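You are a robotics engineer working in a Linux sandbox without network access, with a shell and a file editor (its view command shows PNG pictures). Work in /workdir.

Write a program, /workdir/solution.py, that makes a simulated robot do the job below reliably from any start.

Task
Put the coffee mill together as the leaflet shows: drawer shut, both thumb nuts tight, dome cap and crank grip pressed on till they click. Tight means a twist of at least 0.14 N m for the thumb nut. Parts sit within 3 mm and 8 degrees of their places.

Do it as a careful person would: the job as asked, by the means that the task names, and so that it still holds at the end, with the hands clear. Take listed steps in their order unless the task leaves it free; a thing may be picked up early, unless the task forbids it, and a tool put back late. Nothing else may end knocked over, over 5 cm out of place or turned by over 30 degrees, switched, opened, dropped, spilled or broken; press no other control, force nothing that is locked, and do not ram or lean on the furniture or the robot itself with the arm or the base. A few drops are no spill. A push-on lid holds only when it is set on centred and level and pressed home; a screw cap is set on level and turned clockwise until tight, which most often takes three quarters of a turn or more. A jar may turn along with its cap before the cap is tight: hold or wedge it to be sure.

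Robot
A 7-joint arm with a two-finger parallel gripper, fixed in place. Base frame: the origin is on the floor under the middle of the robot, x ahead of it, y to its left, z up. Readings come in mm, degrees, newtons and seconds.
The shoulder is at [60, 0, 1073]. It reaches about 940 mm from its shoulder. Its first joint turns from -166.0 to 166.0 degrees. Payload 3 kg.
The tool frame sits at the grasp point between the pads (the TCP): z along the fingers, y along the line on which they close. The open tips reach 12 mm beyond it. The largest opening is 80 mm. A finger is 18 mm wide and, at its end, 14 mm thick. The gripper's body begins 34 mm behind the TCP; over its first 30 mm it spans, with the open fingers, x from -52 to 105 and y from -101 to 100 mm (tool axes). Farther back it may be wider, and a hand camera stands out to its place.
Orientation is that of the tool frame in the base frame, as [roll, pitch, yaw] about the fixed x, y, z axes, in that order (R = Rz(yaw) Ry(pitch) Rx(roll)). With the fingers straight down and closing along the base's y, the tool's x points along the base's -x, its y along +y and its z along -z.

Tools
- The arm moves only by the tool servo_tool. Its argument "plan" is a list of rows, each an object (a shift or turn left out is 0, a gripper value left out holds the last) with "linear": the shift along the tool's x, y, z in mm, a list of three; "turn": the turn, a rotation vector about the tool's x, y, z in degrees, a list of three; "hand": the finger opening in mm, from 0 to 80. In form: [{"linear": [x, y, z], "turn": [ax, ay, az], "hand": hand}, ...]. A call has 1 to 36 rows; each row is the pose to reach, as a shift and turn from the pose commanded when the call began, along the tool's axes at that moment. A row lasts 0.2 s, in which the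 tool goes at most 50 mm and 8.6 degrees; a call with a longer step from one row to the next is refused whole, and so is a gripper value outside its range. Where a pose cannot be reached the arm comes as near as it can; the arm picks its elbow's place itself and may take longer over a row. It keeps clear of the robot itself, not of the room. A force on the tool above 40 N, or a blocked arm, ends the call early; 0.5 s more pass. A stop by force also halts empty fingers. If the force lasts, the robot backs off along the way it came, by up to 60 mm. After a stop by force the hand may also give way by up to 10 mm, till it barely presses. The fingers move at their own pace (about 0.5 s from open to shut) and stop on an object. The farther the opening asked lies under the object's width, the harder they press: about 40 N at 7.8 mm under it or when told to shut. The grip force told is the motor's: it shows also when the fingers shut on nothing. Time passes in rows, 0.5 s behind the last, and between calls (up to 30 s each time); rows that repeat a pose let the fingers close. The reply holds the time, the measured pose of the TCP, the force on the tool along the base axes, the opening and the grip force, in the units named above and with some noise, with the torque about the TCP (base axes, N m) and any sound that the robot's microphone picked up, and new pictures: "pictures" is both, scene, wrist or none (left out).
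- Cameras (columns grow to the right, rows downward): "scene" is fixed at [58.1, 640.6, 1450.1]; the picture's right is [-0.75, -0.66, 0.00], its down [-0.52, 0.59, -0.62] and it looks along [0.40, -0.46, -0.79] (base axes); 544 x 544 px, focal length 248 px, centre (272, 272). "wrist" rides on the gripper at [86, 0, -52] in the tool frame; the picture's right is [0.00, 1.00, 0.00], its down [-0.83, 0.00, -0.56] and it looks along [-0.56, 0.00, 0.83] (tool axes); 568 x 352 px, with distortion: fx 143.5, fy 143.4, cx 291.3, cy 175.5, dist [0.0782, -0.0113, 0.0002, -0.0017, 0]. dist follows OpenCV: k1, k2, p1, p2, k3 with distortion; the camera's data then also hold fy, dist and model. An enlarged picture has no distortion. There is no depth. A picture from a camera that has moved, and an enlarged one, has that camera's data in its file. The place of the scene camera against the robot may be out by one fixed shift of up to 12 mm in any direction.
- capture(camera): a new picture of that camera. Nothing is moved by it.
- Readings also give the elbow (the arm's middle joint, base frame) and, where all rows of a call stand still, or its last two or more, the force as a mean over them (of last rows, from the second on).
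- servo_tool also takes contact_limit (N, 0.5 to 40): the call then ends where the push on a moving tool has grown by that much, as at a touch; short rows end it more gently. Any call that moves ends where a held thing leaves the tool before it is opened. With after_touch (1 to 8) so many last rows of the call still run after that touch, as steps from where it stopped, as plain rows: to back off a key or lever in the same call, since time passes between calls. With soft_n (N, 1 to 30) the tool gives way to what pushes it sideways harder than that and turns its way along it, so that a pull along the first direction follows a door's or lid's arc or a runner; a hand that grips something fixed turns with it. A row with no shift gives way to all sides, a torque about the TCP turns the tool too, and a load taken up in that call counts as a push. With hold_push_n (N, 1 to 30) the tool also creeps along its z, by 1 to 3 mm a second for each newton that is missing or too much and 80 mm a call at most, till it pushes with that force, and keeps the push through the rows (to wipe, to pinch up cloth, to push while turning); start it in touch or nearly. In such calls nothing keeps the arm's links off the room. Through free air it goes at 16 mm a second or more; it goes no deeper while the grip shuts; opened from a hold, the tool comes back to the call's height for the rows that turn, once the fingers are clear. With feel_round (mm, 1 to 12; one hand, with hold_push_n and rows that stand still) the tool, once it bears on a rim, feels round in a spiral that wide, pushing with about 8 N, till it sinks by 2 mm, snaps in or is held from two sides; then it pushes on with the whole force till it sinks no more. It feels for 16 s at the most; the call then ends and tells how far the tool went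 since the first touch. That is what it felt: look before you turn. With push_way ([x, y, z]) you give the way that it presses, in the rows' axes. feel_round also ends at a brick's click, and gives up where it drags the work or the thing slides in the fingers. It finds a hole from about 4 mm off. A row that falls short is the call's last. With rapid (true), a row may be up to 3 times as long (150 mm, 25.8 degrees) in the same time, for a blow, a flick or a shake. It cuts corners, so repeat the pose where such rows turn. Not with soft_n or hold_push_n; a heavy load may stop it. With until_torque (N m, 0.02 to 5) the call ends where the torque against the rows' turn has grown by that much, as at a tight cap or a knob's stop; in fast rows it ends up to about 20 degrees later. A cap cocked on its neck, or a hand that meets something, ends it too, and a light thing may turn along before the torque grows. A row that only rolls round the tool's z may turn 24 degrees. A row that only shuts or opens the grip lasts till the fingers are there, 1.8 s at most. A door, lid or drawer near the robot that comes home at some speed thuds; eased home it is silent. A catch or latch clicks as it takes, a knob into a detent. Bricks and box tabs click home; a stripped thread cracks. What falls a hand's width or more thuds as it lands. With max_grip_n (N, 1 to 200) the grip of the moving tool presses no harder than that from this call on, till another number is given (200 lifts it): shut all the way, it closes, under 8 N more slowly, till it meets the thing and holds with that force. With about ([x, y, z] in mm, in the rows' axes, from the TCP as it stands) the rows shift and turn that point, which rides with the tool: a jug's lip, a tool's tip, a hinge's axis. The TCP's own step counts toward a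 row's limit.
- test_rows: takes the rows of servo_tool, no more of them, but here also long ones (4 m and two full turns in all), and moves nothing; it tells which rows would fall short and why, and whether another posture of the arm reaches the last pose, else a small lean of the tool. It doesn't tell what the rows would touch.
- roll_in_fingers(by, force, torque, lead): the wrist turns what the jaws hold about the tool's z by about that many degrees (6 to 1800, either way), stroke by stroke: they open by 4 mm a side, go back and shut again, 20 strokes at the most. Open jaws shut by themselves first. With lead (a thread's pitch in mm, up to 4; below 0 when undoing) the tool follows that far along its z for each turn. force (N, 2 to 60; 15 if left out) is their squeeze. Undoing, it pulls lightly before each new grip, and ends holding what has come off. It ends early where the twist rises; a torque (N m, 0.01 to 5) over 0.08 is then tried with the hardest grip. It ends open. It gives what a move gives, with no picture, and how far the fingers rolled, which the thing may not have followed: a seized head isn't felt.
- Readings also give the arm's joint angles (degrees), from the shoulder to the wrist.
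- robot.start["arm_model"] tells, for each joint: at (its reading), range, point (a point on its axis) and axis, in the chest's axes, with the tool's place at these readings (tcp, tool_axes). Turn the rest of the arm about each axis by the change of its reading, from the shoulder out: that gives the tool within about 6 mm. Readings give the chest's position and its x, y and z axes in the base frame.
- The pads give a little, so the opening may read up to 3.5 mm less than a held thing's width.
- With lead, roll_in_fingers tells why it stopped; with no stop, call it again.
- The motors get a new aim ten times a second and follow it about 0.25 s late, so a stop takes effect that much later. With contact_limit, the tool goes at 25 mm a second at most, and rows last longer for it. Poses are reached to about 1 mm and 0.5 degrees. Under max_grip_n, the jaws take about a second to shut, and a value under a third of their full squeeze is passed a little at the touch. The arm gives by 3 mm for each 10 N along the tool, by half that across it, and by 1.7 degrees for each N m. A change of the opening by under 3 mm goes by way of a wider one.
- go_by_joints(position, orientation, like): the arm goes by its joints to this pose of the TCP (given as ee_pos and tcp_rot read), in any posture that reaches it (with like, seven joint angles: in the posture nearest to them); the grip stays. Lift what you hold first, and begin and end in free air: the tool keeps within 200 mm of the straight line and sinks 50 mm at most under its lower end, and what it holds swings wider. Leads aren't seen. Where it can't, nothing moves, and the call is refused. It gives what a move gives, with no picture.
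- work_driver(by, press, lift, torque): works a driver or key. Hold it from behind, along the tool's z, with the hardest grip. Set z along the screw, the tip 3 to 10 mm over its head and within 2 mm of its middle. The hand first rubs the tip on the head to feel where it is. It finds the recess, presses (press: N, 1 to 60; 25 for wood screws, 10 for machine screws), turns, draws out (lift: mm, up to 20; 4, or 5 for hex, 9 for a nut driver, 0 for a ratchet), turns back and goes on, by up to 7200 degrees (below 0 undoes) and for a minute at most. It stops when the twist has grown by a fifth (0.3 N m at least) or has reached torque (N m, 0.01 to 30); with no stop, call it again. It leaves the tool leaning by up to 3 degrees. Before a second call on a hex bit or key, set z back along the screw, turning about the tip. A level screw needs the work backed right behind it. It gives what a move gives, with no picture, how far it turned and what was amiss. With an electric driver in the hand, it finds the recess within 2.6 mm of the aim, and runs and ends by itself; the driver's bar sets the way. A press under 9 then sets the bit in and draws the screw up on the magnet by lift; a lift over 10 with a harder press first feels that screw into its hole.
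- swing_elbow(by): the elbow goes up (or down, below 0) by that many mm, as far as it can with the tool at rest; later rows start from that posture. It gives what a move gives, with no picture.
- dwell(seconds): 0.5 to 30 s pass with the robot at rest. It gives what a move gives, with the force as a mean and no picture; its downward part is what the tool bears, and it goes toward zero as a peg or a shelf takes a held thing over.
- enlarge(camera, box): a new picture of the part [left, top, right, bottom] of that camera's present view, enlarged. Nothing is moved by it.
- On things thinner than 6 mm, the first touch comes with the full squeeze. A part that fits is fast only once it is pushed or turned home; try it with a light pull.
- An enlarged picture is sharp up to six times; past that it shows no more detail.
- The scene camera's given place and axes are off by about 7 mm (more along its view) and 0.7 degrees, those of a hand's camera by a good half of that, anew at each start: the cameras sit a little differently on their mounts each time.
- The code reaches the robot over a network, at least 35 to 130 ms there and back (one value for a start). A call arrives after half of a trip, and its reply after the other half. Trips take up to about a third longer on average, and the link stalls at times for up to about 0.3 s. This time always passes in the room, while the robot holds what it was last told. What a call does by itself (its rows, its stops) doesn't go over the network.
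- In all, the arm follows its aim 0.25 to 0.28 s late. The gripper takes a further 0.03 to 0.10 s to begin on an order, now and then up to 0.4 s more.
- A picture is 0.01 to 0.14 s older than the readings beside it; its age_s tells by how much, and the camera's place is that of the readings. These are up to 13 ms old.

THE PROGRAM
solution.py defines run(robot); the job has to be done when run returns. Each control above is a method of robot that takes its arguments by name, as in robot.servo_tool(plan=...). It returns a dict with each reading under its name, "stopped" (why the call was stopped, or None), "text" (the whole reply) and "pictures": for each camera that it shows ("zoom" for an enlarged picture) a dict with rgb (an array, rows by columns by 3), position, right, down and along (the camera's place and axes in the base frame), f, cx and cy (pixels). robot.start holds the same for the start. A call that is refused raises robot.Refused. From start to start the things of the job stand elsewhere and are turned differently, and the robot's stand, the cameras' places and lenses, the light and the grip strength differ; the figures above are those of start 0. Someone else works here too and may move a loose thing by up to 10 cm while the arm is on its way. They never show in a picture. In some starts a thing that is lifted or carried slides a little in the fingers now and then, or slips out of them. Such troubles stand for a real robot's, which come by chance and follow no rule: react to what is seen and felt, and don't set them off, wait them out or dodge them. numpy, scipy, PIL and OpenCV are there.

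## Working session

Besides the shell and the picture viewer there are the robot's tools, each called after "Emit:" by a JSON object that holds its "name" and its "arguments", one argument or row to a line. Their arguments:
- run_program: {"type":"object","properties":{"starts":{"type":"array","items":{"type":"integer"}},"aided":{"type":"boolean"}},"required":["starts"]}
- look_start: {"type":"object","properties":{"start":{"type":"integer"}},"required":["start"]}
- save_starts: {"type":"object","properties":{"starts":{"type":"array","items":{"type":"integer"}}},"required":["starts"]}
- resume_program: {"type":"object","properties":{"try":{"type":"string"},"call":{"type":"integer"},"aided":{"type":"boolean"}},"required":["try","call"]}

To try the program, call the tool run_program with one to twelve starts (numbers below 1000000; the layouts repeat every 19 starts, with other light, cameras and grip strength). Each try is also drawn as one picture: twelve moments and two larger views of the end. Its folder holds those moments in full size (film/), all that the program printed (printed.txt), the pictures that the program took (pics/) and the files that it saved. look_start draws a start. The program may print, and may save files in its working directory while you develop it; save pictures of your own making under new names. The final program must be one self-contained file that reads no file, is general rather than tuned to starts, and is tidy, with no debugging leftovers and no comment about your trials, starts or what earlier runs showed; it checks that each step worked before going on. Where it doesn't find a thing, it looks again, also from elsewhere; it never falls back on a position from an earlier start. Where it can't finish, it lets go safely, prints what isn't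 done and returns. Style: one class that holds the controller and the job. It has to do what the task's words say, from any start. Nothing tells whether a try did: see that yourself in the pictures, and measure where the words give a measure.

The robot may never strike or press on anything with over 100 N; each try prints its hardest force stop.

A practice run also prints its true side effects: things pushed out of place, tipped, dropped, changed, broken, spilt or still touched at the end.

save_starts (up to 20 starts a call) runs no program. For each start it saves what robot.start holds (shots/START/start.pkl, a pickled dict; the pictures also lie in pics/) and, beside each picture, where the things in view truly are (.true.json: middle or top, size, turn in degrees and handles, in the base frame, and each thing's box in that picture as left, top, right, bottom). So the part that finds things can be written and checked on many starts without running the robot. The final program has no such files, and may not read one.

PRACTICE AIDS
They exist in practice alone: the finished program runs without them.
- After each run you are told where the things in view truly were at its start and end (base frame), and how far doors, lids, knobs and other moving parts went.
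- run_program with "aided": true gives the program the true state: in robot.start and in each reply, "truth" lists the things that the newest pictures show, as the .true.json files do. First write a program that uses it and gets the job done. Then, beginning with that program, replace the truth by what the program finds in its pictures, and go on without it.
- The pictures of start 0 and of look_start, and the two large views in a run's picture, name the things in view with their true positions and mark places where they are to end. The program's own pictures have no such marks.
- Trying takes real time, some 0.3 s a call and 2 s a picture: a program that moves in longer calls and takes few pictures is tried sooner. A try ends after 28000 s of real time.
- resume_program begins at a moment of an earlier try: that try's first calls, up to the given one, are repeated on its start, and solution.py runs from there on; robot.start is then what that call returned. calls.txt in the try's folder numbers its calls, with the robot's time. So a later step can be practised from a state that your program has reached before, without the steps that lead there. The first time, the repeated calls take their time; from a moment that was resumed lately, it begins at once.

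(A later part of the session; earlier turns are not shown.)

```bash
cd /workdir && cat src/m4_job.py
```

```text
    # ------------------------------------------------------------ handling

    def grip(self, plan):
        """Goes over a loose part, sees that it is still there, and shuts the fingers on it."""
        part, width = plan.part, HOLDS[plan.part.kind][0]
        hold = inverse(part.frame) @ plan.pick
        above = pose(max(40, cloud_of([part])[:, 2].max() - plan.pick[2, 3] + 30) * UP)
        self.set_fingers(plan.opening)
        self.travel(above @ plan.pick @ plan.offset)
        self.sight(part)
        self.move(above @ part.frame @ hold @ plan.offset)
        self.creep(part.frame @ hold @ plan.offset)
        if plan.offset[1, 3]:
            self.ease_fingers(width + 2)
            part.frame = part.frame @ hold @ plan.offset @ inverse(hold)
        self.sight(part, 3)
        self.move(part.frame @ hold)
        self.set_fingers(0)
        if not width - 4 < self.reading["opening"] < width + 2:
            self.set_fingers(plan.opening)
            raise RuntimeError(f"the fingers missed the {name_of(part.kind)}")
        miss = (inverse(self.tool) @ part.frame @ hold)[:3, 3]
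        self.held, self.in_hand, self.sounds = part, pose(miss * (1, 0, 1)) @ inverse(hold), ""

    def pick_up(self, plan):
        self.grip(plan)
        self.move(moved(self.aim, 25 * UP), 5)
        self.check_hold()

    def let_go(self):
        part, self.held = self.held, None
        part.frame, part.hold = self.tool @ self.in_hand, inverse(self.in_hand)
        self.set_fingers(HOLDS[part.kind][0] + 8)
        return part

    def set_down(self, depth):
        """Lowers the held part till it bears, lets go and rises."""
        self.feel(moved(self.aim, -depth * UP), 8 if self.held.kind == "case" else 4, 1.5)
        self.let_go()
        self.rise(50)

    def set_aside(self, part, kept_free=()):
        """Puts a part down in the open, where it is out of the way and can be gripped afresh."""
        if not self.held:
            self.pick_up(self.plan_aside(part, kept_free))
        plan = self.plan_aside(part, kept_free)
        self.travel(moved(plan.place, 20 * UP))
        self.set_down(26)
        part.frame, part.slack = plan.seat, STANDING
        self.sight(part)

    def site_case(self):
        """Turns and shifts the case to where the drawer can go in and the hand has room."""
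        plan = self.plan_site()
        if plan:
            kept_free = [make_part("case", frame) for frame in plan.way[::8]]
            for part in plan.in_the_way:
                self.set_aside(part, kept_free + [make_part("drawer", plan.seat @ pose((0, -130, 0)))])
            self.grip(plan)
            way = [frame @ inverse(self.in_hand) for frame in plan.way]
            self.move(way[0], 3)
            require(self.follow(way), "the case met something")
            self.set_down((way[-1] - plan.place)[2, 3] + 3)
            plan.part.frame = plan.seat
            self.sight(plan.part)

    def pin_offset(self, step):
        """How far the tip of the crank's pin stands off the line over the grip's seat."""
        crank, spot = self.part("crank", fitted=True), apply(self.part("case").frame, step.seat[:3, 3] + step.entry)
        seen = make_part("crank", crank.frame, (1, 1, 0.05, 0.1, 0.1, 3))
        track(seen, [self.look_at(spot + 25 * CORNERS)], self.others(crank), 3)
        return (apply(seen.frame, (CRANK_THROW, 0, seen.body.high[2])) - spot) * (1, 1, 0)

    def advance(self, goal, way, force):
        """Feels its way to a pose, going on after a graze; tells how far short of it the tool stays."""
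        short = np.inf
        while True:
            free = self.feel(goal, force, 0.3 * force)
            before, short = short, (goal - self.tool)[:3, 3] @ way
            if free or short < 3 or before - short < 3:
                return short

    def insert(self, step, plan):
        """Brings the held part onto the mill till it bears; tells whether it went on."""
        case, force = self.part("case"), dict(drawer=3, grip=2).get(step.kind, 5)
        seat, out = inverse(case.frame) @ plan.seat, case.frame[:3, :3] @ unit(step.entry)
        entry = norm(step.entry) - DRAWER_LEFT_OUT * (step.kind == "drawer")

        def tool_at(distance, offset=0):
            return pose(out * distance + offset) @ case.frame @ seat @ inverse(self.in_hand)

        for peck in apply(pose(turn=turn_onto(UP, out)), PECKS):
            self.travel(tool_at(entry + 10, 30 * UP))
            self.sight_mill()
            if not self.check_hold():
                return False
            self.creep(tool_at(entry + 6), 8)
            if not self.check_hold():
                return False
            if step.kind != "drawer":
                self.sight_mill()
            offset = peck + (self.pin_offset(step) if step.kind == "grip" else 0)
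            self.move(tool_at(entry + 3, offset))
            short = self.advance(tool_at(-2, offset), -out, force) - 2
            self.note("short", step.kind, short, offset)
            if short - step.proud < min(4, 0.35 * (entry - step.proud)):
                return True
            self.move(tool_at(entry + 6, offset), 4)
        self.set_aside(self.held)
        return False

    def put_on(self, step):
        """Fetches a part for the step and leaves it on the mill; it is gripped anew where a grasp does not serve."""
        for _ in range(10):
            if step.kind == "drawer" and not self.held:
                self.site_case()
            plan = self.best_plan(step)
            if not plan:
                self.set_aside(self.held or self.part(step.kind))
            elif not self.held:
                self.pick_up(plan)
            elif self.insert(step, plan):
                part = self.let_go()
                part.step = step
                self.rise(50)
                return part
        raise RuntimeError(f"the {name_of(step.kind)} does not go on")

    # ------------------------------------------------------------ fastening

    def shut(self, drawer):
        """Pushes the drawer's front home with a finger on each side of the knob."""
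        case = self.part("case")
        home, inward = drawer.step.seat @ pose((0, -18.5, 1)) @ drawer.hold, case.frame[:3, 1]
        start = pose((0, -DRAWER_LEFT_OUT - 12, 0)) @ home
        self.set_fingers(28)
        self.travel(moved(case.frame @ start, 40 * UP))
        self.creep(case.frame @ start)
        short = self.advance(moved(case.frame @ home, 3 * inward), inward, 3) - 3
        self.note("shut", short)
        self.move(moved(self.aim, -8 * inward), 4)
        self.rise(70)

    def tighten(self, nut):
        """Runs a nut down in quick light strokes, then turns it slowly till it has twice borne the torque."""
        case, step, width = self.part("case"), nut.step, HOLDS["nut"][0]
        headings = self.nut_stroke(step, case.frame, self.obstacles(self.others(nut)))
        require(len(headings) > 3, "there is no room to turn the thumb nut")
        span, height, borne = headings[0] - headings[-1], HOLDS["nut"][1][0] + tip_depth(0), 0

        def stroke_start():
            return hand_pose(nut.frame[:3, 3] + height * UP, headings[0])

        nut.frame, nut.slack = case.frame @ step.seat, STANDING
        self.set_fingers(width + 9)
        self.travel(moved(stroke_start(), 36 * UP))
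        while borne < 2:
            to_go = step.proud - nut.turned / 360 * THREAD_PITCH
            require(to_go > -4, "the thumb nut does not get tight")
            nut.frame[2, 3] = (case.frame @ step.seat)[2, 3] + max(0, to_go)
            self.sight(nut)
            self.creep(stroke_start())
            if to_go > 0.6:
                self.set_fingers(width - 3.5)
                self.twist(-span, 23)
            else:
                self.set_fingers(0)
                strain = np.mean([self.act("dwell", self.aim, seconds=0.5)["moment"][2] for _ in range(3)])
                self.twist(-span, 2.7, until_torque=float(max(0.1, NUT_TORQUE - strain)))
            turned = wrap(headings[0] - heading_of(self.tool))
            borne = (borne if turned < 30 else 0) + 1 if "torque" in str(self.reading["stopped"]) else 0
            nut.turned += turned
            self.note("stroke", to_go, turned, borne, self.reading["moment"][2], self.reading["finger_force"])
            self.set_fingers(width + 9)
            require(self.twist(turned, 23), "the hand met something on its way")
        self.rise(40)

    def point(self, crank):
        """Swings the crank to the side that the leaflet shows, by nearly shutting the fingers astride its arm."""
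        seat, obstacles = self.part("case").frame @ crank.step.seat @ CRANK_SAG, self.obstacles(self.others(crank))
        tools = [hand_pose(apply(seat, (36, 0, 11)), bearing(seat[:3, 0]) + turn) for turn in (0, 180)]
        costs = [self.strain(tool) + self.tightness(tool, 60, obstacles) for tool in tools]
        require(min(costs) < np.inf, "there is no room to swing the crank")
        self.set_fingers(60)
        self.travel(moved(tools[np.argmin(costs)], 50 * UP))
        self.creep(tools[np.argmin(costs)], 2)
        self.ease_fingers(14)
        self.set_fingers(30)
        self.rise(50)

    def press(self, part):
        """Presses on a part's top with the shut finger tips, by and by harder, till it clicks or is plainly home."""
        spot = apply(self.part("case").frame @ part.step.seat, (part.body.high[2] + tip_depth(0) + 4) * UP)
        tool = self.poses_over(spot, heading_of(self.aim), 0, self.others(part))[0]
        self.set_fingers(0)
        self.travel(moved(tool, 15 * UP))
        self.feel(tool, 2, 1)
        rest = self.act("dwell", self.aim, seconds=1)["mean force"][2]
        for _ in range(35):
            self.follow([moved(self.aim, -0.4 * UP)] * 2)
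            self.note("push", (self.tool - tool)[2, 3] + 4, self.reading["mean force"][2] - rest, self.sounds)
            if "snap" in self.sounds or self.reading["mean force"][2] - rest > PRESS_FORCE:
                break
        self.sounds = ""
        self.move(moved(self.aim, 10 * UP), 1.5)
        self.rise(30)

    def inspect(self, part):
        """Looks at a fitted part, from other sides if need be: it is home, turned, proud of its seat or unseen."""
        case, step, verdict = self.part("case"), part.step, "unseen"
        spot, heading = apply(case.frame, step.seat[:3, 3] + 0.6 * step.entry), heading_of(self.aim)
        spot[2] = cloud_of([case] + [other for other in self.parts if other.step])[:, 2].max() + 35
        slack = (0.5, 0.5, 1, 1, 1, 4) if step.entry[2] else STANDING
        self.set_fingers(80)
        for tool in self.poses_over(spot, heading if step.entry[2] else bearing(case.frame[:3, 1]), 80, self.parts)[:4]:
            self.travel(tool)
            self.sight_mill()
            seat = min(self.seats(step, case.frame), key=lambda seat: norm(turn_between(seat, part.frame)))
            seat, out = seat @ CRANK_SAG if part.kind == "crank" else seat, case.frame[:3, :3] @ unit(step.entry)
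            guesses = [make_part(part.kind, moved(seat, turn=yaw * UP), slack)
                       for yaw in (range(-21, 22, 3) if part.kind == "crank" else [0])]
            views, others = [self.look_at(cloud_of(guesses))], self.others(part)
            seen = max(guesses, key=lambda guess: slide(guess, views, others, np.arange(-2, 25, 0.5)[:, None] * out))
            track(seen, views, others, 1)
            shift, turn = (seen.frame - seat)[:3, 3], turn_between(seat, seen.frame)
            self.note("inspect", step.kind, seen.score, case.frame[:3, :3].T @ shift, turn)
            if seen.score > SURE:
                placed = norm(shift) < 2.5 and norm(turn[:2]) < 5
                part.frame = moved(seat, turn=turn * UP) if placed else seen.frame
                verdict = "home" if placed and abs(turn[2]) < 4 else "turned" if placed else "proud"
                if placed:
                    break
        return verdict

    # ------------------------------------------------------------ the job

    def do_step(self, step):
        """Does what is left to do of one step of the leaflet, and checks it."""
        part = next((part for part in self.parts if part.step is step), None)
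        if not part:
            if not self.part(step.kind):
                self.survey([step.kind])
            part = self.put_on(step)
        fasten = dict(drawer=self.shut, nut=self.tighten, cap=self.press, grip=self.press).get(part.kind)
        if fasten and (not part.home or part.kind == "cap"):
            fasten(part)
        verdict = self.inspect(part)
        if verdict == "turned" and part.kind == "crank":
            self.point(part)
            verdict = self.inspect(part)
        if verdict == "proud" and not fasten:
            part.step = None
        part.home = verdict == "home" and not (part.kind == "cap" and "pop" in self.sounds)
        require(part.home, f"the {name_of(part.kind)} does not sit as it should")

    def recover(self):
        """Backs off from whatever went wrong, and looks the table over anew."""
        if self.held and self.held.kind == "case":
            self.set_down(50)
        if not self.held:
            self.set_fingers(self.reading["opening"] + 8)
        self.feel(moved(self.aim, 30 * UP), 15, 4)
        if abs(self.reading["joint angles"][2]) > 60:
            self.unwind()
        self.survey(["case"])

    def persist(self, step):
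        """Does a step, starting over from a fresh look after each trouble."""
        for attempt in range(ATTEMPTS):
            try:
                if attempt:
                    self.recover()
                return self.do_step(step)
            except (RuntimeError, self.robot.Refused) as trouble:
                print(f"Fitting the {name_of(step.kind)}: {trouble}.")
        raise RuntimeError(f"{ATTEMPTS} attempts failed")

    def withdraw(self):
        """Leaves the hand empty and clear of the work."""
        with suppress(RuntimeError, self.robot.Refused):
            if self.held and self.held.kind != "case":
                self.set_aside(self.held)
        with suppress(RuntimeError, self.robot.Refused):
            if self.held:
                self.set_down(self.tool[2, 3] - self.table.frame[2, 3])
            self.set_fingers(self.reading["opening"] + 8)
            self.feel(moved(self.aim, 60 * UP), 15, 4)

    def build(self):
        """Follows the leaflet. The cap is pressed again at the end, since pressing the grip can lever it loose."""
        to_do = LEAFLET + [step for kind in ("crank", "cap", "drawer") for step in LEAFLET if step.kind == kind]
        try:
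            self.locate_table()
            self.first_survey()
            if self.missing():
                self.survey(["case"])
            while to_do:
                self.persist(to_do[0])
                to_do.pop(0)
            print("The coffee mill is put together.")
        except (RuntimeError, LookupError, self.robot.Refused) as trouble:
            print(f"Stopped: {trouble}. Not done: {', '.join(dict.fromkeys(name_of(step.kind) for step in to_do))}.")
        finally:
            self.withdraw()


def run(robot):
    MillBuilder(robot).build()
```

```bash
cd /workdir && cat src/a_geometry.py src/b_shapes.py src/g_hand.py
```

```text
# ---------------------------------------------------------------- rigid motions

UP = np.array([0.0, 0.0, 1.0])


def pose(position=(0, 0, 0), turn=(0, 0, 0)):
    """4 x 4 pose from a position and a rotation vector in degrees."""
    result = np.eye(4)
    result[:3, :3] = Rotation.from_rotvec(np.array(turn, float), degrees=True).as_matrix()
    result[:3, 3] = position
    return result


def inverse(frame):
    return np.linalg.inv(frame)


def apply(frame, points):
    return np.asarray(points, float) @ frame[:3, :3].T + frame[:3, 3]


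def moved(frame, shift=(0, 0, 0), turn=(0, 0, 0)):
    """The frame shifted, and turned about its own origin, both along its parent's axes."""
    result = pose(turn=turn) @ frame
    result[:3, 3] = frame[:3, 3] + shift
    return result


def turn_between(start, end):
    """Rotation vector in degrees, along the parent's axes, that takes one frame to the other."""
    return Rotation.from_matrix(end[:3, :3] @ start[:3, :3].T).as_rotvec(degrees=True)


def turn_onto(source, target):
    """Smallest rotation vector in degrees that takes one unit vector to the other."""
    axis = np.cross(source, target)
    return unit(axis) * np.degrees(np.arctan2(norm(axis), source @ target))


def unit(vectors):
    return vectors / np.maximum(norm(vectors, axis=-1, keepdims=True), 1e-9)


def wrap(angle):
    return (angle + 180) % 360 - 180


def bearing(vector):
    return np.degrees(np.arctan2(vector[..., 1], vector[..., 0]))


def tilt(frame):
    return np.degrees(np.arccos(np.clip(frame[..., 2, 2], -1, 1)))


def lattice(*axes):
    return np.stack(np.meshgrid(*axes, indexing="ij"), -1).reshape(-1, len(axes)).astype(float)


def steps(low, high, step):
    """Middles of equal intervals, about a step long, between two values."""
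    count = max(1, round(abs(high - low) / step))
    return low + (np.arange(count) + 0.5) * (high - low) / count


def thin(points, cell):
    """One of the points from each cell of a grid."""
    return points[np.unique(np.floor(points / cell), axis=0, return_index=True)[1]]


# ---------------------------------------------------------------- shapes

def lathe(profile, colour, at=(0, 0, 0), turn=(0, 0, 0), cut=False):
    """Solid of revolution; the (radius, height) corners run counter-clockwise round its section."""
    corners = np.array(profile, float)
    low = corners[:, 1].min() - 1
    section = np.zeros((int((np.ptp(corners[:, 1]) + 2) * 10), int(corners[:, 0].max() * 10) + 10), np.uint8)
    cv2.fillPoly(section, [np.rint((corners - [0, low]) * 10).astype(np.int32)], 1)
    depth = (ndimage.distance_transform_edt(section) - ndimage.distance_transform_edt(1 - section)) / 10
    along = unit(np.roll(corners, -1, 0) - corners)
    return Record(corners=corners, normals=along[:, ::-1] * [1, -1], depth=depth, low=low,
                  frame=pose(at, turn), colour=colour, cut=cut, half=None)


def box(x, y, z, colour, cut=False):
    spans = np.array([x, y, z], float)
    return Record(half=np.ptp(spans, axis=1) / 2, frame=pose(spans.mean(1)), colour=colour, cut=cut)


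def depth_in_solid(solid, points):
    local = (points - solid.frame[:3, 3]) @ solid.frame[:3, :3]
    if solid.half is not None:
        return (solid.half - np.abs(local)).min(-1)
    rows = np.clip((local[..., 2] - solid.low) * 10 + 0.5, 0, solid.depth.shape[0] - 1)
    columns = np.minimum(np.hypot(local[..., 0], local[..., 1]) * 10 + 0.5, solid.depth.shape[1] - 1)
    return solid.depth[rows.astype(int), columns.astype(int)]


def depth_in(solids, points):
    """How deep the points lie in the material; below zero outside it."""
    depth = np.max([depth_in_solid(solid, points) for solid in solids if not solid.cut], 0)
    for solid in solids:
        if solid.cut:
            depth = np.minimum(depth, -depth_in_solid(solid, points))
    return depth


def revolve(radius, height, angles):
    radius, height, angles = np.broadcast_arrays(radius, height, angles)
    return np.stack([radius * np.cos(angles), radius * np.sin(angles), height], -1)


def solid_creases(solid, step):
    """Rows of point, tangent and both face normals along a solid's creases, in its own frame."""
    if solid.half is None:
        for index, (radius, height) in enumerate(solid.corners):
            if radius > 0:
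                angles = steps(0, 2 * np.pi, min(step / radius, 0.5))
                yield (revolve(radius, height, angles), revolve(1.0, 0.0, angles + np.pi / 2),
                       revolve(*solid.normals[index - 1], angles), revolve(*solid.normals[index], angles))
        return
    for axis, first, second in product(range(3), (-1, 1), (-1, 1)):
        along, one, other = np.roll(np.eye(3), -axis, 0) * [[1], [first], [second]]
        run = steps(-solid.half[axis], solid.half[axis], step)[:, None]
        yield np.broadcast_arrays((one + other) * solid.half + run * along, along, one, other)


def solid_skin(solid, step):
    """Rows of point and normal on a solid's faces, in its own frame."""
    if solid.half is None:
        for start, end, normal in zip(solid.corners, np.roll(solid.corners, -1, 0), solid.normals):
            for share in steps(0, 1, step / norm(end - start)):
                radius, height = start + share * (end - start)
                if radius > 0:
                    angles = steps(0, 2 * np.pi, min(step / radius, 1.0))
                    yield revolve(radius, height, angles), revolve(*normal, angles)
        return
    for axis, side in product(range(3), (-1, 1)):
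        spans = [[side * half] if k == axis else steps(-half, half, step) for k, half in enumerate(solid.half)]
        yield np.broadcast_arrays(lattice(*spans), side * np.eye(3)[axis])


def solid_limbs(solid, eye, step):
    """Rows of point and tangent where a round solid's faces turn away from the eye."""
    eye = apply(inverse(solid.frame), eye)
    for start, end, normal in zip(solid.corners, np.roll(solid.corners, -1, 0), solid.normals):
        if normal[0] > 0.05:
            radius, height = (start + steps(0, 1, step / norm(end - start))[:, None] * (end - start)).T
            cosine = (radius - normal[1] / normal[0] * (eye[2] - height)) / max(np.hypot(*eye[:2]), 1e-6)
            real = np.abs(cosine) < 1
            for side in (-1, 1):
                angles = np.arctan2(eye[1], eye[0]) + side * np.arccos(cosine[real])
                yield revolve(radius[real], height[real], angles), revolve(*unit(end - start), angles)


def gather(solid, pieces):
    """Joins rows of a point and its directions, and carries them into the part's frame."""
    rows = np.concatenate([np.stack(piece, 1) for piece in pieces]) @ solid.frame[:3, :3].T
    rows[:, 0] += solid.frame[:3, 3]
    return rows


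def shape(step, *solids):
    """A part made of solids and cuts, with points every step along its creases and on its faces."""
    creases, skin, colours = [], [], []
    for solid in solids:
        rows = gather(solid, solid_creases(solid, step))
        corner = unit(rows[:, 2] + rows[:, 3])
        across = np.cross(rows[:, 1], corner)
        filled = sum(depth_in(solids, rows[:, 0] + 0.5 * way) > 0 for way in (corner, -corner, across, -across))
        smooth = (rows[:, 2] * rows[:, 3]).sum(1) > 0.8
        creases.append(rows[(filled % 2 == 1) | smooth])
        rows = gather(solid, solid_skin(solid, 2 * step)) * [[1], [-1 if solid.cut else 1]]
        rows = rows[(depth_in(solids, rows[:, 0] + 0.4 * rows[:, 1]) < 0)
                    & (depth_in(solids, rows[:, 0] - 0.4 * rows[:, 1]) > 0)]
        skin.append(rows)
        colours += [solid.colour] * len(rows)
    creases, skin = np.concatenate(creases), np.concatenate(skin)
    low, high = skin[:, 0].min(0), skin[:, 0].max(0)
    middle = (low + high) / 2
    return Record(solids=solids, step=step, creases=creases, skin=skin, colours=np.array(colours),
                  low=low, high=high, middle=middle, radius=norm(skin[:, 0] - middle, axis=1).max(),
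                  cloud=thin(np.r_[creases[:, 0], skin[:, 0]], 2.5 * step),
                  round=len(solids) == 1 and solids[0].half is None, outlines={})


def hidden(body, points, eye):
    """Which points the body hides from the eye; all are given in the body's frame."""
    rays = unit(eye - points)
    with np.errstate(divide="ignore", invalid="ignore"):
        bounds = np.stack([(body.low - points) / rays, (body.high - points) / rays])
    enter = np.maximum(np.nanmax(bounds.min(0), 1), 0.5)
    leave = np.minimum(np.nanmin(bounds.max(0), 1), norm(eye - points, axis=1))
    result = leave > enter
    if result.any():
        length = (leave - enter)[result, None]
        run = enter[result, None] + length * steps(0, 1, 1.5 / length.max())
        samples = points[result, None] + run[..., None] * rays[result, None]
        result[result] = (depth_in(body.solids, samples) > 0.2).any(1)
    return result


def trace_outline(body, eye):
    rows = body.creases
    facing = np.einsum("nkj,nj->nk", rows[:, 2:], eye - rows[:, 0]) > 0
    sharp = (rows[:, 2] * rows[:, 3]).sum(1) <= 0.8
    found = [rows[sharp | (facing[:, 0] != facing[:, 1]), :2]]
    found += [gather(solid, solid_limbs(solid, eye, body.step))
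              for solid in body.solids if solid.half is None and not solid.cut]
    rows = np.concatenate(found)
    return rows[~hidden(body, rows[:, 0], eye)]


def outline(body, eye):
    """Rows of point and tangent along the edges that the body shows to an eye in its frame."""
    spin = pose(turn=(0, 0, bearing(eye) if body.round else 0))[:3, :3]
    way = eye @ spin - body.middle
    key = (*np.rint(20 * unit(way)), round(6 * np.log(norm(way))))
    if key not in body.outlines:
        body.outlines[key] = trace_outline(body, eye @ spin)
    return body.outlines[key] @ spin.T


# ---------------------------------------------------------------- the kit

STUDS = [(46, 46, 80), (-46, -46, 80)]
CRANK_THROW = 75.5
CRANK_DROOP = 3.3
CRANK_SAG = pose((0, 0, 0.6), (0, CRANK_DROOP, 0))
DRAWER_LEFT_OUT = 22
THREAD_PITCH = 1
NUT_TORQUE = 0.21
PRESS_FORCE = 16

SHAPES = dict(
    case=shape(3, box((-68, 68), (-68, 68), (0, 16), "walnut"),
               box((-59.9, 59.9), (-59.9, 59.9), (16, 79.8), "walnut"),
               box((-29, 29), (-59.9, 30), (16, 50), "walnut", cut=True),
               box((-25, 25), (-60.3, -59.9), (52.4, 66), "brass"),
               lathe([(0, 58), (4.5, 58), (4.5, 68), (19.6, 68), (19.6, 80), (0, 80)], "any", cut=True),
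               *[lathe([(0, 0), (3, 0), (3, 12.5), (2, 14), (0, 14)], "brass", at=stud) for stud in STUDS]),
    block=shape(4, box((-85, 85), (-60, 60), (0, 14), "beech")),
    hopper=shape(2, box((-58, 58), (-58, 58), (0.3, 3.7), "brass"),
                 lathe([(20, 3.7), (23.5, 3.7), (23.5, 12), (28.7, 25), (29.4, 51), (28.9, 52), (27, 52), (26.5, 26),
                        (20, 13)], "brass"),
                 lathe([(4.4, 42), (9.5, 42), (9.5, 58), (4.4, 58)], "brass"),
                 box((-28, -8), (-4, 4), (47.5, 50.8), "brass"), box((8, 28), (-4, 4), (47.5, 50.8), "brass"),
                 *[lathe([(0, 0), (radius, 0), (radius, 3.7), (0, 3.7)], "any", at=(x, y, 0), cut=True)
                   for x, y, radius in ((46, 46, 3.8), (-46, -46, 3.8), (0, 0, 20))]),
    drawer=shape(2, box((-27.9, 27.9), (-32, 56), (0, 31.9), "beech"),
                 box((-28.3, 28.3), (-40, -32), (0, 35.4), "beech"),
                 box((-24.1, 24.1), (-32, 52), (4, 31.9), "beech", cut=True),
                 lathe([(0, 0), (2.3, 0), (2.3, 6), (8, 9.5), (8, 13.3), (5.2, 15.7), (0, 16)], "brass",
                       at=(0, -40, 18), turn=(90, 0, 0))),
    spindle=shape(1.5, lathe([(0, 0), (4, 0), (4, 9.3), (11.5, 9.3), (11.5, 14), (5.6, 30), (4, 30), (4, 122.8),
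                              (2.8, 124), (0, 124)], "nickel")),
    crank=shape(1.5, box((8, 68), (-6, 6), (0, 5), "iron"),
                lathe([(4.3, 0), (9.9, 0), (9.9, 15.7), (5.2, 16), (4.3, 15)], "iron"),
                lathe([(0, 0), (9.5, 0), (9.5, 5.4), (0, 5.4)], "iron", at=(CRANK_THROW, 0, 0)),
                lathe([(0, 5.4), (3.8, 5.4), (3.8, 18.5), (3, 19.5), (0, 19.5)], "any", at=(CRANK_THROW, 0, 0))),
    grip=shape(1, lathe([(0, 0), (8.9, 0), (8.9, 14.5), (13, 21.6), (13.3, 31.3), (10, 36.5), (0, 39)], "beech")),
    nut=shape(1, lathe([(3.25, 1), (4.35, 0), (6.7, 0), (6.7, 6.9), (9.95, 6.9), (9.95, 18), (4.35, 18), (3.25, 17)],
                       "brass")),
    ring=shape(1.5, lathe([(13.1, 2), (15, 0), (18, 0), (19, 1), (19, 20), (18, 21), (15, 21), (13.1, 19)], "steel")),
    wheel=shape(1.5, lathe([(4.3, 1), (5.3, 0), (16.4, 0), (16.8, 1), (16.8, 8), (16.4, 9), (5.3, 9), (4.3, 8)],
                           "steel")),
    sleeve=shape(1, lathe([(4.3, 1), (5.3, 0), (9, 0.5), (9, 11.5), (5.3, 12), (4.3, 11)], "nylon")),
    cap=shape(1, lathe([(0, 0), (9.5, 0), (9.5, 9.3), (9, 10.8), (7.6, 13.4), (4.8, 16.2), (0, 17.2)], "steel")),
    pads=shape(0.7, box((-8.1, 8.7), (-6.9, 6.9), (-5.9, 9.2), "iron"),
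               box((7.9, 8.7), (-8.35, 8.35), (-5.9, 9.2), "iron")),
    finger=shape(6, box((-9.5, 9.5), (-0.5, 14), (-7.5, 10.5), "any"), box((-10, 10), (5, 20), (-14, -7.5), "any"),
                 box((-11, 11), (10, 27), (-37, -14), "any"), box((-21, 21), (-45, 100), (-60, -30), "any")),
)

KIT = ("case", "hopper", "block", "drawer", "crank", "spindle", "grip", "wheel", "ring", "nut", "nut", "sleeve", "cap")
NAMES = dict(block="parts block", ring="burr ring", nut="thumb nut", wheel="setting wheel", cap="dome cap",
             grip="crank grip")

# Width at which a part is gripped, and the heights on it under which the finger tips may not go.
HOLDS = dict(case=(40.4, [70.5]), drawer=(56.5, [22]), ring=(38, [13]), spindle=(7.8, [95, 45]), hopper=(58.5, [33]),
             nut=(20.6, [7.5]), sleeve=(18, [2]), wheel=(33.6, [1]), crank=(19.8, [1.5]), cap=(18.8, [1]),
             grip=(26.5, [17]))


def leaflet_step(kind, seat, entry, proud=0, droop=0):
    return Record(kind=kind, seat=pose(seat, (0, droop, 0)), entry=np.array(entry, float), proud=proud)


# In the case's frame: where a part sits, how far from there it first meets the mill, and how far till it is fastened.
LEAFLET = [
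    leaflet_step("drawer", (0, -28, 16), (0, -88, 0)),
    leaflet_step("ring", (0, 0, 68), (0, 0, 12)),
    leaflet_step("spindle", (0, 0, 59.3), (0, 0, 30)),
    leaflet_step("hopper", (0, 0, 80), (0, 0, 103)),
    *[leaflet_step("nut", (x, y, 84), (0, 0, 10), 6) for x, y, _ in STUDS],
    leaflet_step("sleeve", (0, 0, 138), (0, 0, 45)),
    leaflet_step("wheel", (0, 0, 150.3), (0, 0, 33)),
    leaflet_step("crank", (0, 0, 159), (0, 0, 24)),
    leaflet_step("cap", (0, 0, 176), (0, 0, 7), 1.7),
    leaflet_step("grip", (CRANK_THROW + 0.3, 0, 159.8), (0.8, 0, 15), 0, CRANK_DROOP),
]


# ---------------------------------------------------------------- the hand

DOWN = pose(turn=(0, 180, 0))


def hand_pose(position, heading, lean=0):
    """Fingers down with the camera looking along the heading; a lean tips the fingers that way."""
    return pose(position, (0, 0, heading)) @ pose(turn=(0, -lean, 0)) @ DOWN


def heading_of(tools):
    """How far tools are turned about the upright, whatever their lean."""
    axes = tools @ DOWN
    return np.degrees(np.arctan2(axes[..., 1, 0] - axes[..., 0, 1], axes[..., 0, 0] + axes[..., 1, 1]))


# Boxes in the tool's frame as x, y and z spans, with the gap that each is to keep.
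FINGER_BOXES = [(-9.5, 9.5, 0, 14, -8, 12, 1.5), (-10, 10, 0, 21, -17, -8, 2), (-11, 11, 8, 27, -37, -17, 2)]
BODY_BOXES = [(-21, 21, -102, 102, -55, -34, 3), (-30, 30, -102, 102, -100, -55, 3), (-53, -20, -20, 20, -90, -44, 3),
              (76, 106, -16, 16, -82, -50, 6), (20, 90, -8, 8, -110, -68, 4), (-48, 48, -130, 108, -155, -100, 6),
              (-60, 60, -60, 60, -290, -155, 8)]
CORNERS = lattice((-1, 1), (-1, 1), (-1, 1))
UPPER_ARM, FOREARM, FOREARM_SET, WRIST_OFFSET, HAND_LENGTH = 326.6, 392.8, np.radians(12.1), 88, 207
ARM_LENGTH, ARM_RADIUS = 713, 72


@cache
def hand_boxes(opening):
    """Middles, half sizes and gaps of the hand's boxes; the two finger tips come first."""
    rows = np.array([row for row in FINGER_BOXES for _ in range(2)] + BODY_BOXES, float)
    middles, halves = (rows[:, 1:6:2] + rows[:, :6:2]) / 2, (rows[:, 1:6:2] - rows[:, :6:2]) / 2
    middles[:6, 1] = (middles[:6, 1] + opening / 2) * ([1, -1] * 3)
    return middles, halves, rows[:, 6]


def box_distances(points, middles, halves):
    """For each box, the distance of the nearest point."""
    outside = np.maximum(np.abs(np.ascontiguousarray(points.T) - middles[..., None]) - halves[..., None], 0)
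    return np.sqrt(np.einsum("bkn,bkn->bn", outside, outside).min(1, initial=1e4))


def tip_depth(pitch):
    """How far under the grasp point the finger tips end when the hand is pitched."""
    return 12 * abs(np.cos(np.radians(pitch))) + 9.5 * abs(np.sin(np.radians(pitch)))


@cache
def holds_on(kind, fine):
    """Tool poses, in a part's frame, that grip it across its width; the fine set has shallow and off-centre ones."""
    spots = [(*revolve(offset, 0, np.radians(spin))[:2], spin)
             for spin in range(0, 360, 5 if fine else 15) for offset in ((0, -4, 4) if fine else (0,))]
    if kind == "drawer":
        spots = [(0, -31, 90), (0, -31, -90)]
    if kind == "case":
        spots = [(*revolve(39.7, 0, np.radians(side))[:2], side + spin)
                 for side in range(0, 360, 90) for spin in (-90, 90)]
    floors = [floor + rise for floor in HOLDS[kind][1] for rise in ((0, 2.5) if fine and kind != "cap" else (0,))]
    return np.array([hand_pose((x, y, floor + tip_depth(pitch)), spin, pitch)
                     for (x, y, spin), floor, pitch in product(spots, floors, range(-180, 180, 6))])


def grasps(part, fine):
    """Tool poses from which the part can be gripped as it lies, with the tips clear of its support."""
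    tools = part.frame @ pose(turn=bearing(part.frame[2, :3]) * part.body.round * UP) @ holds_on(part.kind, fine)
    tools = tools[(tools[:, 2, 2] < -0.65) & (np.abs(tools[:, 2, 1]) < 0.45)]
    middles, halves, _ = hand_boxes(HOLDS[part.kind][0] + 12)
    tips = (middles[:2, None] + CORNERS * halves[0]).reshape(-1, 3) @ tools[:, 2, :3].T + tools[:, 2, 3]
    rises = np.maximum(0, cloud_of([part])[:, 2].min() + 1 - tips.min(0))
    tools[:, 2, 3] += rises
    return tools[rises < 9]


def gap_round(body, frame, obstacles):
    """The distance from the box round a body to the nearest obstacle."""
    local = apply(inverse(frame), obstacles)
    return box_distances(local, body.middle[None], (body.high - body.low) / 2)[0]


def in_drawer_way(points):
    """Which points, given in the case's frame, lie where the drawer has to pass."""
    return (np.abs(points - (0, -125, 60)) < (34, 62, 45)).all(1)
```

```bash
cd /workdir && cat src/c_pictures.py src/d_fitting.py src/e_finding.py
```

```text
# ---------------------------------------------------------------- pictures

def camera_frame(picture):
    axes = np.array([picture["right"], picture["down"], picture["along"]]).T
    return pose(picture["position"], Rotation.from_matrix(axes).as_rotvec(degrees=True))


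def tones_of(rgb):
    """The warmth, greenness and brightness of each pixel; burnt-out ones get a greenness of -1."""
    smooth = cv2.GaussianBlur(rgb.astype(np.float32), (0, 0), 1.2)
    tones = np.log(smooth + 6) @ np.float32([[1, -0.5, 1 / 3], [0, 1, 1 / 3], [-1, -0.5, 1 / 3]])
    tones[(smooth.min(-1) > 225) & (smooth.max(-1) > 250), 1] = -1
    return tones


def make_view(picture):
    """A picture with its camera, both as told and as corrected."""
    rgb = np.ascontiguousarray(picture["rgb"], np.uint8)
    return Record(rgb=rgb, tones=tones_of(rgb), told=camera_frame(picture), frame=camera_frame(picture),
                  focal=picture["f"], centre=np.array([picture["cx"], picture["cy"]]) - 0.5,
                  bend=picture.get("dist", (0, 0))[:2], size=np.array(rgb.shape[1::-1]), cover=[])


def project(view, points):
    local = (points - view.frame[:3, 3]) @ view.frame[:3, :3]
    flat = local[..., :2] / np.maximum(local[..., 2:], 1e-3)
    if any(view.bend):
        square = (flat ** 2).sum(-1, keepdims=True).clip(max=5)
        flat = flat * (1 + view.bend[0] * square + view.bend[1] * square ** 2)
    return flat * view.focal + view.centre


def in_picture(view, pixels, margin=2):
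    return ((pixels >= margin) & (pixels < view.size - 1 - margin)).all(-1)


def look_up(image, pixels):
    columns = np.clip(pixels[..., 0] + 0.5, 0, image.shape[1] - 1).astype(int)
    rows = np.clip(pixels[..., 1] + 0.5, 0, image.shape[0] - 1).astype(int)
    return image[rows, columns]


def table_tone(views):
    """The tone of the table top, which is the greenest large thing in view."""
    tones = np.concatenate([view.tones[::4, ::4].reshape(-1, 3) for view in views])
    green = tones[:, 1] - 0.35 * np.abs(tones[:, 0])
    tone = np.median(tones[green > np.quantile(green, 0.96)], 0)
    for _ in range(5):
        tone = np.median(tones[is_table(tones - tone)], 0)
    return tone


def is_table(tones):
    """Which tones, taken against the table's, are those of the table in light or shade."""
    return (np.abs(tones[..., 0]) < 0.14) & (tones[..., 1] > -0.045) & (tones[..., 1] < 0.08)


def bare(views, tone, points):
    """In how many views the table shows through each point, and how many hold that point at all."""
    green, seen = np.zeros((2,) + points.shape[:-1], int)
    for view in views:
        pixels = project(view, points)
        inside = in_picture(view, pixels)
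        green[inside] += is_table(look_up(view.tones, pixels[inside]) - tone)
        seen += inside
    return green, seen


def largest_patch(mask):
    labels, _ = ndimage.label(mask)
    return mask & (labels == 1 + np.bincount(labels.ravel(), minlength=2)[1:].argmax())


def find_table(views, tone, height):
    """The table's frame (y points at the wall behind it) and its extent in that frame, or None."""
    span = np.arange(-1200, 1200, 6)
    points = lattice(span, span, [height])
    green = (bare(views, tone, points)[0] > 0) & (norm(points[:, :2], axis=1) < 1200)
    green = ndimage.binary_opening(green.reshape(len(span), -1), iterations=2)
    points = points[(green & largest_patch(ndimage.binary_dilation(green, iterations=4))).ravel()]
    if len(points) < 2000:
        return None
    ways = revolve(1.0, 0.0, np.radians(np.arange(0, 180, 0.25)))
    way = ways[np.argmin([np.ptp(np.quantile(points @ way, (0.003, 0.997))) for way in ways])]
    frame = pose((0, 0, height), (0, 0, bearing(way * np.mean(points @ way)) - 90))
    low, high = np.quantile(apply(inverse(frame), points)[:, :2], (0.001, 0.999), axis=0)
    return Record(frame=frame, low=np.maximum(low, -600), high=np.minimum(high, (750, 1200)))


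# ---------------------------------------------------------------- fitting shapes to edges

FREE = (3, 3, 3, 6, 6, 6)
STANDING = (5, 5, 0.2, 0.02, 0.02, 6)
FIXED = (1e-4,) * 6


def make_part(kind, frame, slack=STANDING):
    """A shape at a pose; the slack tells how far each shift and turn of that pose may be out."""
    return Record(kind=kind, body=SHAPES[kind], frame=frame, slack=slack, score=0.0,
                  step=None, hold=None, turned=0, home=False)


def middle_of(part):
    return apply(part.frame, part.body.middle)


def cloud_of(parts):
    return np.concatenate([np.zeros((0, 3))] + [apply(part.frame, part.body.cloud) for part in parts])


def shows(view, point, radius):
    ahead = (point - view.frame[:3, 3]) @ view.frame[:3, 2]
    if ahead < radius + 20:
        return norm(point - view.frame[:3, 3]) < radius + 100
    return in_picture(view, project(view, point), -radius * view.focal / ahead)


def in_sight(view, points, others):
    """Which points lie in the picture and behind neither the fingers nor other parts."""
    seen = in_picture(view, project(view, points), 4)
    for other in [*others, *view.cover]:
        if seen.any():
            back = inverse(other.frame)
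            seen[seen] = ~hidden(other.body, apply(back, points[seen]), apply(back, view.frame[:3, 3]))
    return seen


def edges_in_sight(view, part, others):
    """Points on the part's visible edges, and the way that each edge runs in the picture."""
    rows = outline(part.body, apply(inverse(part.frame), view.frame[:3, 3])) @ part.frame[:3, :3].T
    points = rows[:, 0] + part.frame[:3, 3]
    seen = in_sight(view, points, [other for other in others if other is not part])
    return points[seen], unit(project(view, points[seen] + 0.1 * rows[seen, 1]) - project(view, points[seen]))


def match_edges(view, part, others, reach):
    """Picture edges across each of the part's edge points, and how part and camera move these."""
    points, along = edges_in_sight(view, part, others)
    if len(points) < 6:
        return None
    across = along[:, ::-1] * [1, -1]
    local = apply(inverse(view.frame), points)
    scale = view.focal / np.median(local[:, 2])
    run = np.arange(-int(reach * scale) - 4, int(reach * scale) + 5)
    pixels = project(view, points)[:, None] + run[:, None] * across[:, None]
    lanes = np.float32([cv2.remap(view.rgb, np.float32(pixels + lane * along[:, None]), None, cv2.INTER_LINEAR,
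                                  borderMode=cv2.BORDER_REPLICATE) for lane in range(-2, 3)])
    slope = norm(ndimage.gaussian_filter1d(lanes.mean(0), 0.9, axis=1, order=1), axis=-1)
    skew = norm(ndimage.gaussian_filter1d(lanes[3:].mean(0) - lanes[:2].mean(0), 0.9, axis=1), axis=-1) / 3
    before, at, after = slope[:, :-2], slope[:, 1:-1], slope[:, 2:]
    peak = (at > before) & (at >= after) & (at > 2 * skew[:, 1:-1]) & (at > 1.5)
    fraction = (before - after) / np.minimum(2 * (before - 2 * at + after), -1e-6)
    pull = np.c_[across, -(across * local[:, :2]).sum(1) / local[:, 2]] * view.focal / local[:, 2:]
    pull_outside = pull @ view.frame[:3, :3].T
    return Record(offsets=run[1:-1] + np.where(peak, fraction, 0), weights=peak * at ** 2 / (at ** 2 + 36), scale=scale,
                  by_part=np.c_[pull_outside, np.radians(np.cross(points - middle_of(part), pull_outside))],
                  by_camera=-np.c_[pull, np.radians(np.cross(local, pull))])


def best_matches(match, shifts, blur):
    """For each edge point, once shifted: the offset and weight of the likeliest edge, and their spread."""
    spread = max(blur * match.scale, 0.7)
    weights = match.weights * np.exp(-0.5 * ((match.offsets - shifts[:, None]) / spread) ** 2)
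    best = np.arange(len(weights)), weights.argmax(1)
    return match.offsets[best], weights[best], spread


def nudge(part, change):
    """Shifts a part and turns it about its middle."""
    middle = pose(part.body.middle)
    part.frame = moved(part.frame @ middle, change[:3], change[3:]) @ inverse(middle)


def fit(sightings, blurs, others=(), camera_slack=FIXED):
    """Moves parts, and the camera on its mount, till the outlines lie on edges in the parts' views.

    Each sighting is a part and its views. The blurs, in mm, tell how far off an edge may be in each round."""
    stiffness = 1 / np.concatenate([part.slack for part, _ in sightings] + [camera_slack]) ** 2
    gone = np.zeros(len(stiffness))
    for blur in blurs:
        matches = [(np.r_[6 * index:6 * index + 6, -6:0], match_edges(view, part, others, 2.5 * blur))
                   for index, (part, views) in enumerate(sightings)
                   for view in views if shows(view, middle_of(part), part.body.radius)]
        change = np.zeros(len(gone))
        for _ in range(5):
            matrix, vector = np.diag(stiffness), -stiffness * gone
            for columns, match in matches:
                if match:
                    slopes = np.c_[match.by_part, match.by_camera]
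                    offsets, weights, spread = best_matches(match, slopes @ change[columns], blur)
                    weighted = slopes.T * weights / (3 * spread) ** 2
                    matrix[np.ix_(columns, columns)] += weighted @ slopes
                    vector[columns] += weighted @ offsets
            change = np.linalg.solve(matrix, vector)
        gone += change
        for (part, _), share in zip(sightings, change.reshape(-1, 6)):
            nudge(part, share)
        for view in {id(view): view for _, views in sightings for view in views}.values():
            view.frame = view.frame @ pose(change[-6:-3], change[-3:])


def edge_score(part, views, others):
    """The share of the part's visible outline that lies on edges in the views."""
    matches = [match_edges(view, part, others, 1) for view in views if shows(view, middle_of(part), part.body.radius)]
    weights = [best_matches(match, np.zeros(1), 0.35)[1] for match in matches if match]
    return sum(map(np.sum, weights)) / (sum(map(len, weights)) + 10)


def slide(part, views, others, changes):
    """Gives the part the best of many small changes of pose; tells how well its outline then fits."""
    changes = np.pad(changes, ((0, 0), (0, 6 - changes.shape[1])))
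    reach = norm(changes[:, :3], axis=1).max() + np.radians(np.abs(changes[:, 3:]).max()) * part.body.radius
    totals, count = np.zeros(len(changes)), 10
    for view in views:
        match = shows(view, middle_of(part), part.body.radius) and match_edges(view, part, others, reach)
        if match:
            near = ndimage.maximum_filter1d(match.weights, 2 * int(0.6 * match.scale) + 1)
            near = ndimage.maximum_filter1d(ndimage.gaussian_filter1d(near, 0.4 * match.scale), 3)
            near -= near.mean(1, keepdims=True)
            columns = np.clip(changes @ match.by_part.T + near.shape[1] / 2, 0, near.shape[1] - 1).astype(int)
            totals += near[np.arange(len(near)), columns].sum(1)
            count += len(near)
    nudge(part, changes[(totals - 1e-3 * norm(changes, axis=1)).argmax()])
    return totals.max() / count


# ---------------------------------------------------------------- finding parts

# Ranges of warmth, greenness and brightness, taken against the table top in the same light.
COLOURS = dict(
    walnut=((0.40, -0.18, -1.9), (0.90, -0.07, -0.25)),
    brass=((0.45, -0.018, -1.7), (1.90, 0.30, 0.80)),
    beech=((0.33, -0.085, -1.5), (0.85, -0.015, 0.50)),
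    iron=((-0.10, -0.16, -3.0), (0.15, -0.04, -0.10)),
    steel=((-0.08, -0.15, -0.7), (0.35, -0.04, 0.90)),
    nylon=((0.00, -0.12, -0.8), (0.32, -0.035, 0.90)),
    nickel=((0.08, -0.12, -0.9), (0.45, -0.035, 0.20)),
)
CELL = 5
LIKELY, SURE = 0.26, 0.36


def has_colour(tones, colour):
    low, high = COLOURS[colour]
    burnt_out = (tones[..., 1] < -0.9) & (colour in ("beech", "steel", "nylon"))
    return ((tones > low) & (tones < high)).all(-1) | burnt_out


def colour_votes(part, views, others, tone, only=None):
    """For each sighting of a point on the part's faces, whether it has the part's colour."""
    body, votes = part.body, [np.zeros(0, bool)]
    mirrors_table = (body.colours == "steel") & (body.skin[:, 1] @ part.frame[2, :3] < 0.5)
    chosen = np.flatnonzero(body.colours == only if only else (body.colours != "any") & ~mirrors_table)
    chosen = chosen[::1 + len(chosen) // 500]
    for view in views:
        if shows(view, middle_of(part), body.radius):
            rays = unit(apply(inverse(part.frame), view.frame[:3, 3]) - body.skin[chosen, 0])
            facing = chosen[(rays * body.skin[chosen, 1]).sum(1) > 0.25]
            points = apply(part.frame, body.skin[facing, 0])
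            seen = in_sight(view, points, [part, *others])
            tones, colours = look_up(view.tones, project(view, points[seen])) - tone, body.colours[facing[seen]]
            votes += [has_colour(tones[colours == colour], colour) for colour in set(colours)]
    return np.concatenate(votes)


def rate(part, views, others, tone):
    """How well the views bear the part out, by its edges and its colour."""
    votes = colour_votes(part, views, others, tone)
    part.score = edge_score(part, views, others) * min(1, votes.sum() / (len(votes) + 3) / 0.6)
    return part.score


def colour_space(views, tone, frame, low, high):
    """For each colour and each cell of a block of space, the share of the views that show it there."""
    axes = [np.arange(start, end, CELL) for start, end in zip(low, high)]
    points = apply(frame, lattice(*axes))
    counts = np.zeros((len(points), 8), np.uint8)
    for view in views:
        flags = [has_colour(view.tones[::2, ::2] - tone, colour) for colour in COLOURS]
        pixels = project(view, points)
        inside = in_picture(view, pixels)
        counts[inside] += look_up(np.dstack(flags + [np.ones_like(flags[0])]), pixels[inside] / 2)
    shares = (counts[:, :-1] / (counts[:, -1:] + np.float32(2))).T.reshape(-1, *map(len, axes))
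    return Record(shares=dict(zip(COLOURS, shares)), frame=frame @ pose(low))


def colour_guesses(kind, space, tips, levels):
    """Poses at which the part would cover cells of its colour, the likeliest first.

    The part is tipped in each given way, turned all round and set on each level."""
    body, guesses = SHAPES[kind], []
    shares = space.shares[body.solids[0].colour]
    too_wide = int(min((body.high - body.low)[:2]) / CELL) + 3
    too_long = int(2 * body.radius / CELL) + 6
    filled = ndimage.grey_closing(shares, (3, 3, 1))
    shares = shares - 0.9 * np.max([ndimage.grey_opening(filled, size)
                                    for size in ((too_wide, too_wide, 1), (too_long, 1, 1), (1, too_long, 1))], 0)
    shares -= 0.6 * ndimage.uniform_filter(shares, (int(3 * body.radius / CELL),) * 2 + (1,))
    rim = int(body.radius / CELL) + 1
    padded = np.pad(shares, ((rim, rim), (rim, rim), (0, 0))).transpose(2, 0, 1).copy()
    for tip, level in product(tips, levels):
        skin = body.skin[body.colours == body.solids[0].colour]
        skin = apply(tip, skin[skin[:, 1] @ tip[2, :3] > -0.3, 0] - body.middle)
        skin = skin[np.linspace(0, len(skin) - 1, 97).astype(int)]
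        height = level - apply(tip, body.skin[:, 0] - body.middle)[:, 2].min()
        even = body.round and abs(tip[2, 2]) > 0.99
        turns = [pose(turn=(0, 0, yaw)) for yaw in steps(0, 360, 360 if even else np.degrees(CELL / body.radius))]
        scores = np.zeros((len(turns),) + shares.shape[:2], np.float32)
        for score, turn in zip(scores, turns):
            for x, y, z in np.rint((apply(turn, skin) + height * UP) / CELL + (rim, rim, 0)).astype(int):
                score += padded[min(z, len(padded) - 1), x:x + score.shape[0], y:y + score.shape[1]] / len(skin)
        peaks = (scores == ndimage.maximum_filter(scores, 3, mode="wrap")) & (scores > 0.02)
        for turn, x, y in np.argwhere(peaks)[np.argsort(-scores[peaks])[:100]]:
            frame = space.frame @ pose((x * CELL, y * CELL, height)) @ turns[turn] @ tip @ pose(-body.middle)
            guesses.append((scores[turn, x, y], frame))
    return [frame for _, frame in sorted(guesses, key=lambda guess: -guess[0])]


def overlaps(part, others):
    """Whether a good share of the part would lie inside one of the others."""
    points = apply(part.frame, part.body.skin[::3, 0] - 1.5 * part.body.skin[::3, 1])
    return any((depth_in(other.body.solids, apply(inverse(other.frame), points)) > 0).mean() > 0.25 for other in others
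               if norm(middle_of(other) - middle_of(part)) < other.body.radius + part.body.radius)


def borne(kind, guesses, floor, others):
    """Those of the guessed poses at which the part is on the table or over another part."""
    for frame in guesses:
        part = make_part(kind, frame)
        if cloud_of([part])[:, 2].min() < floor + 2 or any(
                (np.abs(apply(inverse(other.frame), middle_of(part)) - other.body.middle)
                 < other.body.high - other.body.middle)[:2].all() for other in others):
            yield frame


def best_fits(kind, guesses, tries, slack, views, others, tone):
    """Tries guessed poses against the edges in the views; gives the fitted parts, the best first."""
    parts = []
    for part in (make_part(kind, frame, slack) for frame in guesses):
        alike = sum(norm(middle_of(part) - middle_of(other)) < 0.6 * part.body.radius for other in parts)
        if alike < max(4, tries // 8) and not overlaps(part, others):
            parts.append(part)
        if len(parts) == tries:
            break
    span = np.arange(-6, 6.1, 1.2)
    changes = lattice(span, span, (0,) if slack == STANDING else (-3, -1.5, 0, 1.5, 3), [0], [0],
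                      (0,) if SHAPES[kind].round else (-3, -1.5, 0, 1.5, 3))
    parts = sorted(parts, key=lambda part: -slide(part, views, others, changes))[:6]
    for part in parts:
        fit([(part, views)], (1.5, 1, 0.6, 0.4), others)
        rate(part, views, others, tone)
    return sorted((part for part in parts if not overlaps(part, others)), key=lambda part: -part.score)


def best_turned(part, views, others, tone):
    """Tells apart the quarter turns of a part that cover nearly the same space."""
    twins = [make_part(part.kind, part.frame, part.slack) for _ in range(4 if part.kind in ("case", "hopper") else 2)]
    for index, twin in enumerate(twins):
        nudge(twin, np.r_[0, 0, 0, part.frame[:3, 2] * index * 360 / len(twins)])
        fit([(twin, views)], (2, 1, 0.6, 0.4), others)
        rate(twin, views, others, tone)
    if part.kind == "case":
        return max(twins, key=lambda twin: (colour_votes(twin, views, others, tone, "brass") - 0.25).sum())
    return max(twins, key=lambda twin: twin.score)


def resting_tips(kind):
    """The ways other than upright in which a part can lie on a flat top or lean on an edge."""
    body = SHAPES[kind]
    ways = unit(lattice(*[np.arange(-12, 13)] * 3))
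    ways = thin(ways[norm(ways, axis=1) > 0], 0.06)
    if body.round:
        ways = revolve(1.0, 0.0, np.radians(np.arange(-90, 91, 2)))[:, [0, 2, 1]]
    heights = ((body.skin[:, 0].mean(0) - body.cloud) @ ways.T).max(0)
    stable = [way for way, height in zip(ways, heights) if way[2] < 0.9 and height <= heights[ways @ way > 0.99].min()]
    tips = [pose(turn=turn_onto(way, UP) if way[2] > -0.999 else (0, 180, 0)) for way in stable]
    return tips + [pose(turn=(0, lean, 0)) for lean in (15, 27, 38) if body.round]


def search(kind, space, views, others, tone):
    """The best fit of a kind of part: upright if that is borne out well, else in any resting pose."""
    tops, floor = dict(block=14, hopper=4, drawer=4, case=80), space.frame[2, 3]
    levels = {0} | {round(other.frame[2, 3] - floor + tops[other.kind]) for other in others if other.kind in tops}
    small = SHAPES[kind].round
    guesses = colour_guesses(kind, space, [np.eye(4)], [5] if kind == "spindle" else levels if small else [0])
    fits = best_fits(kind, borne(kind, guesses, floor, others), 50 if small else 16, STANDING, views, others, tone)
    if fits and not small:
        fits = [best_turned(fits[0], views, others, tone)]
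    if not (fits and fits[0].score > SURE) and kind not in ("case", "block"):
        guesses = colour_guesses(kind, space, [np.eye(4)] + resting_tips(kind), levels)
        fits += best_fits(kind, borne(kind, guesses, floor, others), 120 if small else 60, FREE, views, others, tone)
    return max(fits, key=lambda part: part.score, default=None)


def track(part, views, others, reach=6):
    """Refits a part near its last pose; if the views do not bear that out, it keeps that pose."""
    before, span = part.frame, np.linspace(-reach, reach, 13)
    slide(part, views, others, lattice(span, span))
    fit([(part, views)], (1.2, 0.7, 0.4, 0.25), others)
    part.score = edge_score(part, views, others)
    if part.score < LIKELY:
        part.frame = before
    return part.score >= LIKELY


def find_pads(view, tool):
    """Where the view shows the dark pads of the shut fingers, between their pale backs."""
    pads, shifts = make_part("pads", tool, (3, 3, 3, 0.01, 0.01, 0.01)), lattice(*[range(-14, 15)] * 3)
    pale, dark = (look_up(view.tones, project(view, apply(tool, lattice([8.7], (-y, y), (-4, 2, 7))) + shifts[:, None]))
                  for y in (10.5, 6.5))
    contrast = pale[..., 2].min(1) - dark[..., 2].max(1)
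    slide(pads, [view], [], shifts[contrast >= contrast.max() - 0.3])
    slide(pads, [view], [], shifts / 7)
    fit([(pads, [view])], (1, 0.6, 0.3))
    return pads.frame


def clutter_heights(views, tone, table, parts):
    """Cells of the table top, and how high whatever else stands there may be; leaflets lean on the wall."""
    axes = [np.arange(low, high, CELL) for low, high in zip(table.low, table.high)]
    cells = apply(table.frame, lattice(*axes, [0])).reshape(*map(len, axes), 3)
    taken = ndimage.median_filter(bare(views, tone, cells)[0] == 0, 5)
    if parts:
        taken &= KDTree(cloud_of(parts)[:, :2]).query(cells[..., :2])[0] > 12
    taken = ndimage.binary_dilation(ndimage.binary_opening(taken, np.ones((4, 4))))
    by_wall = axes[1] > table.high[1] - 140
    heights = 150.0 * taken
    heights[:, by_wall] = np.minimum(2.8 * CELL * np.cumsum(taken[:, by_wall], 1), 305)
    return cells, heights
```

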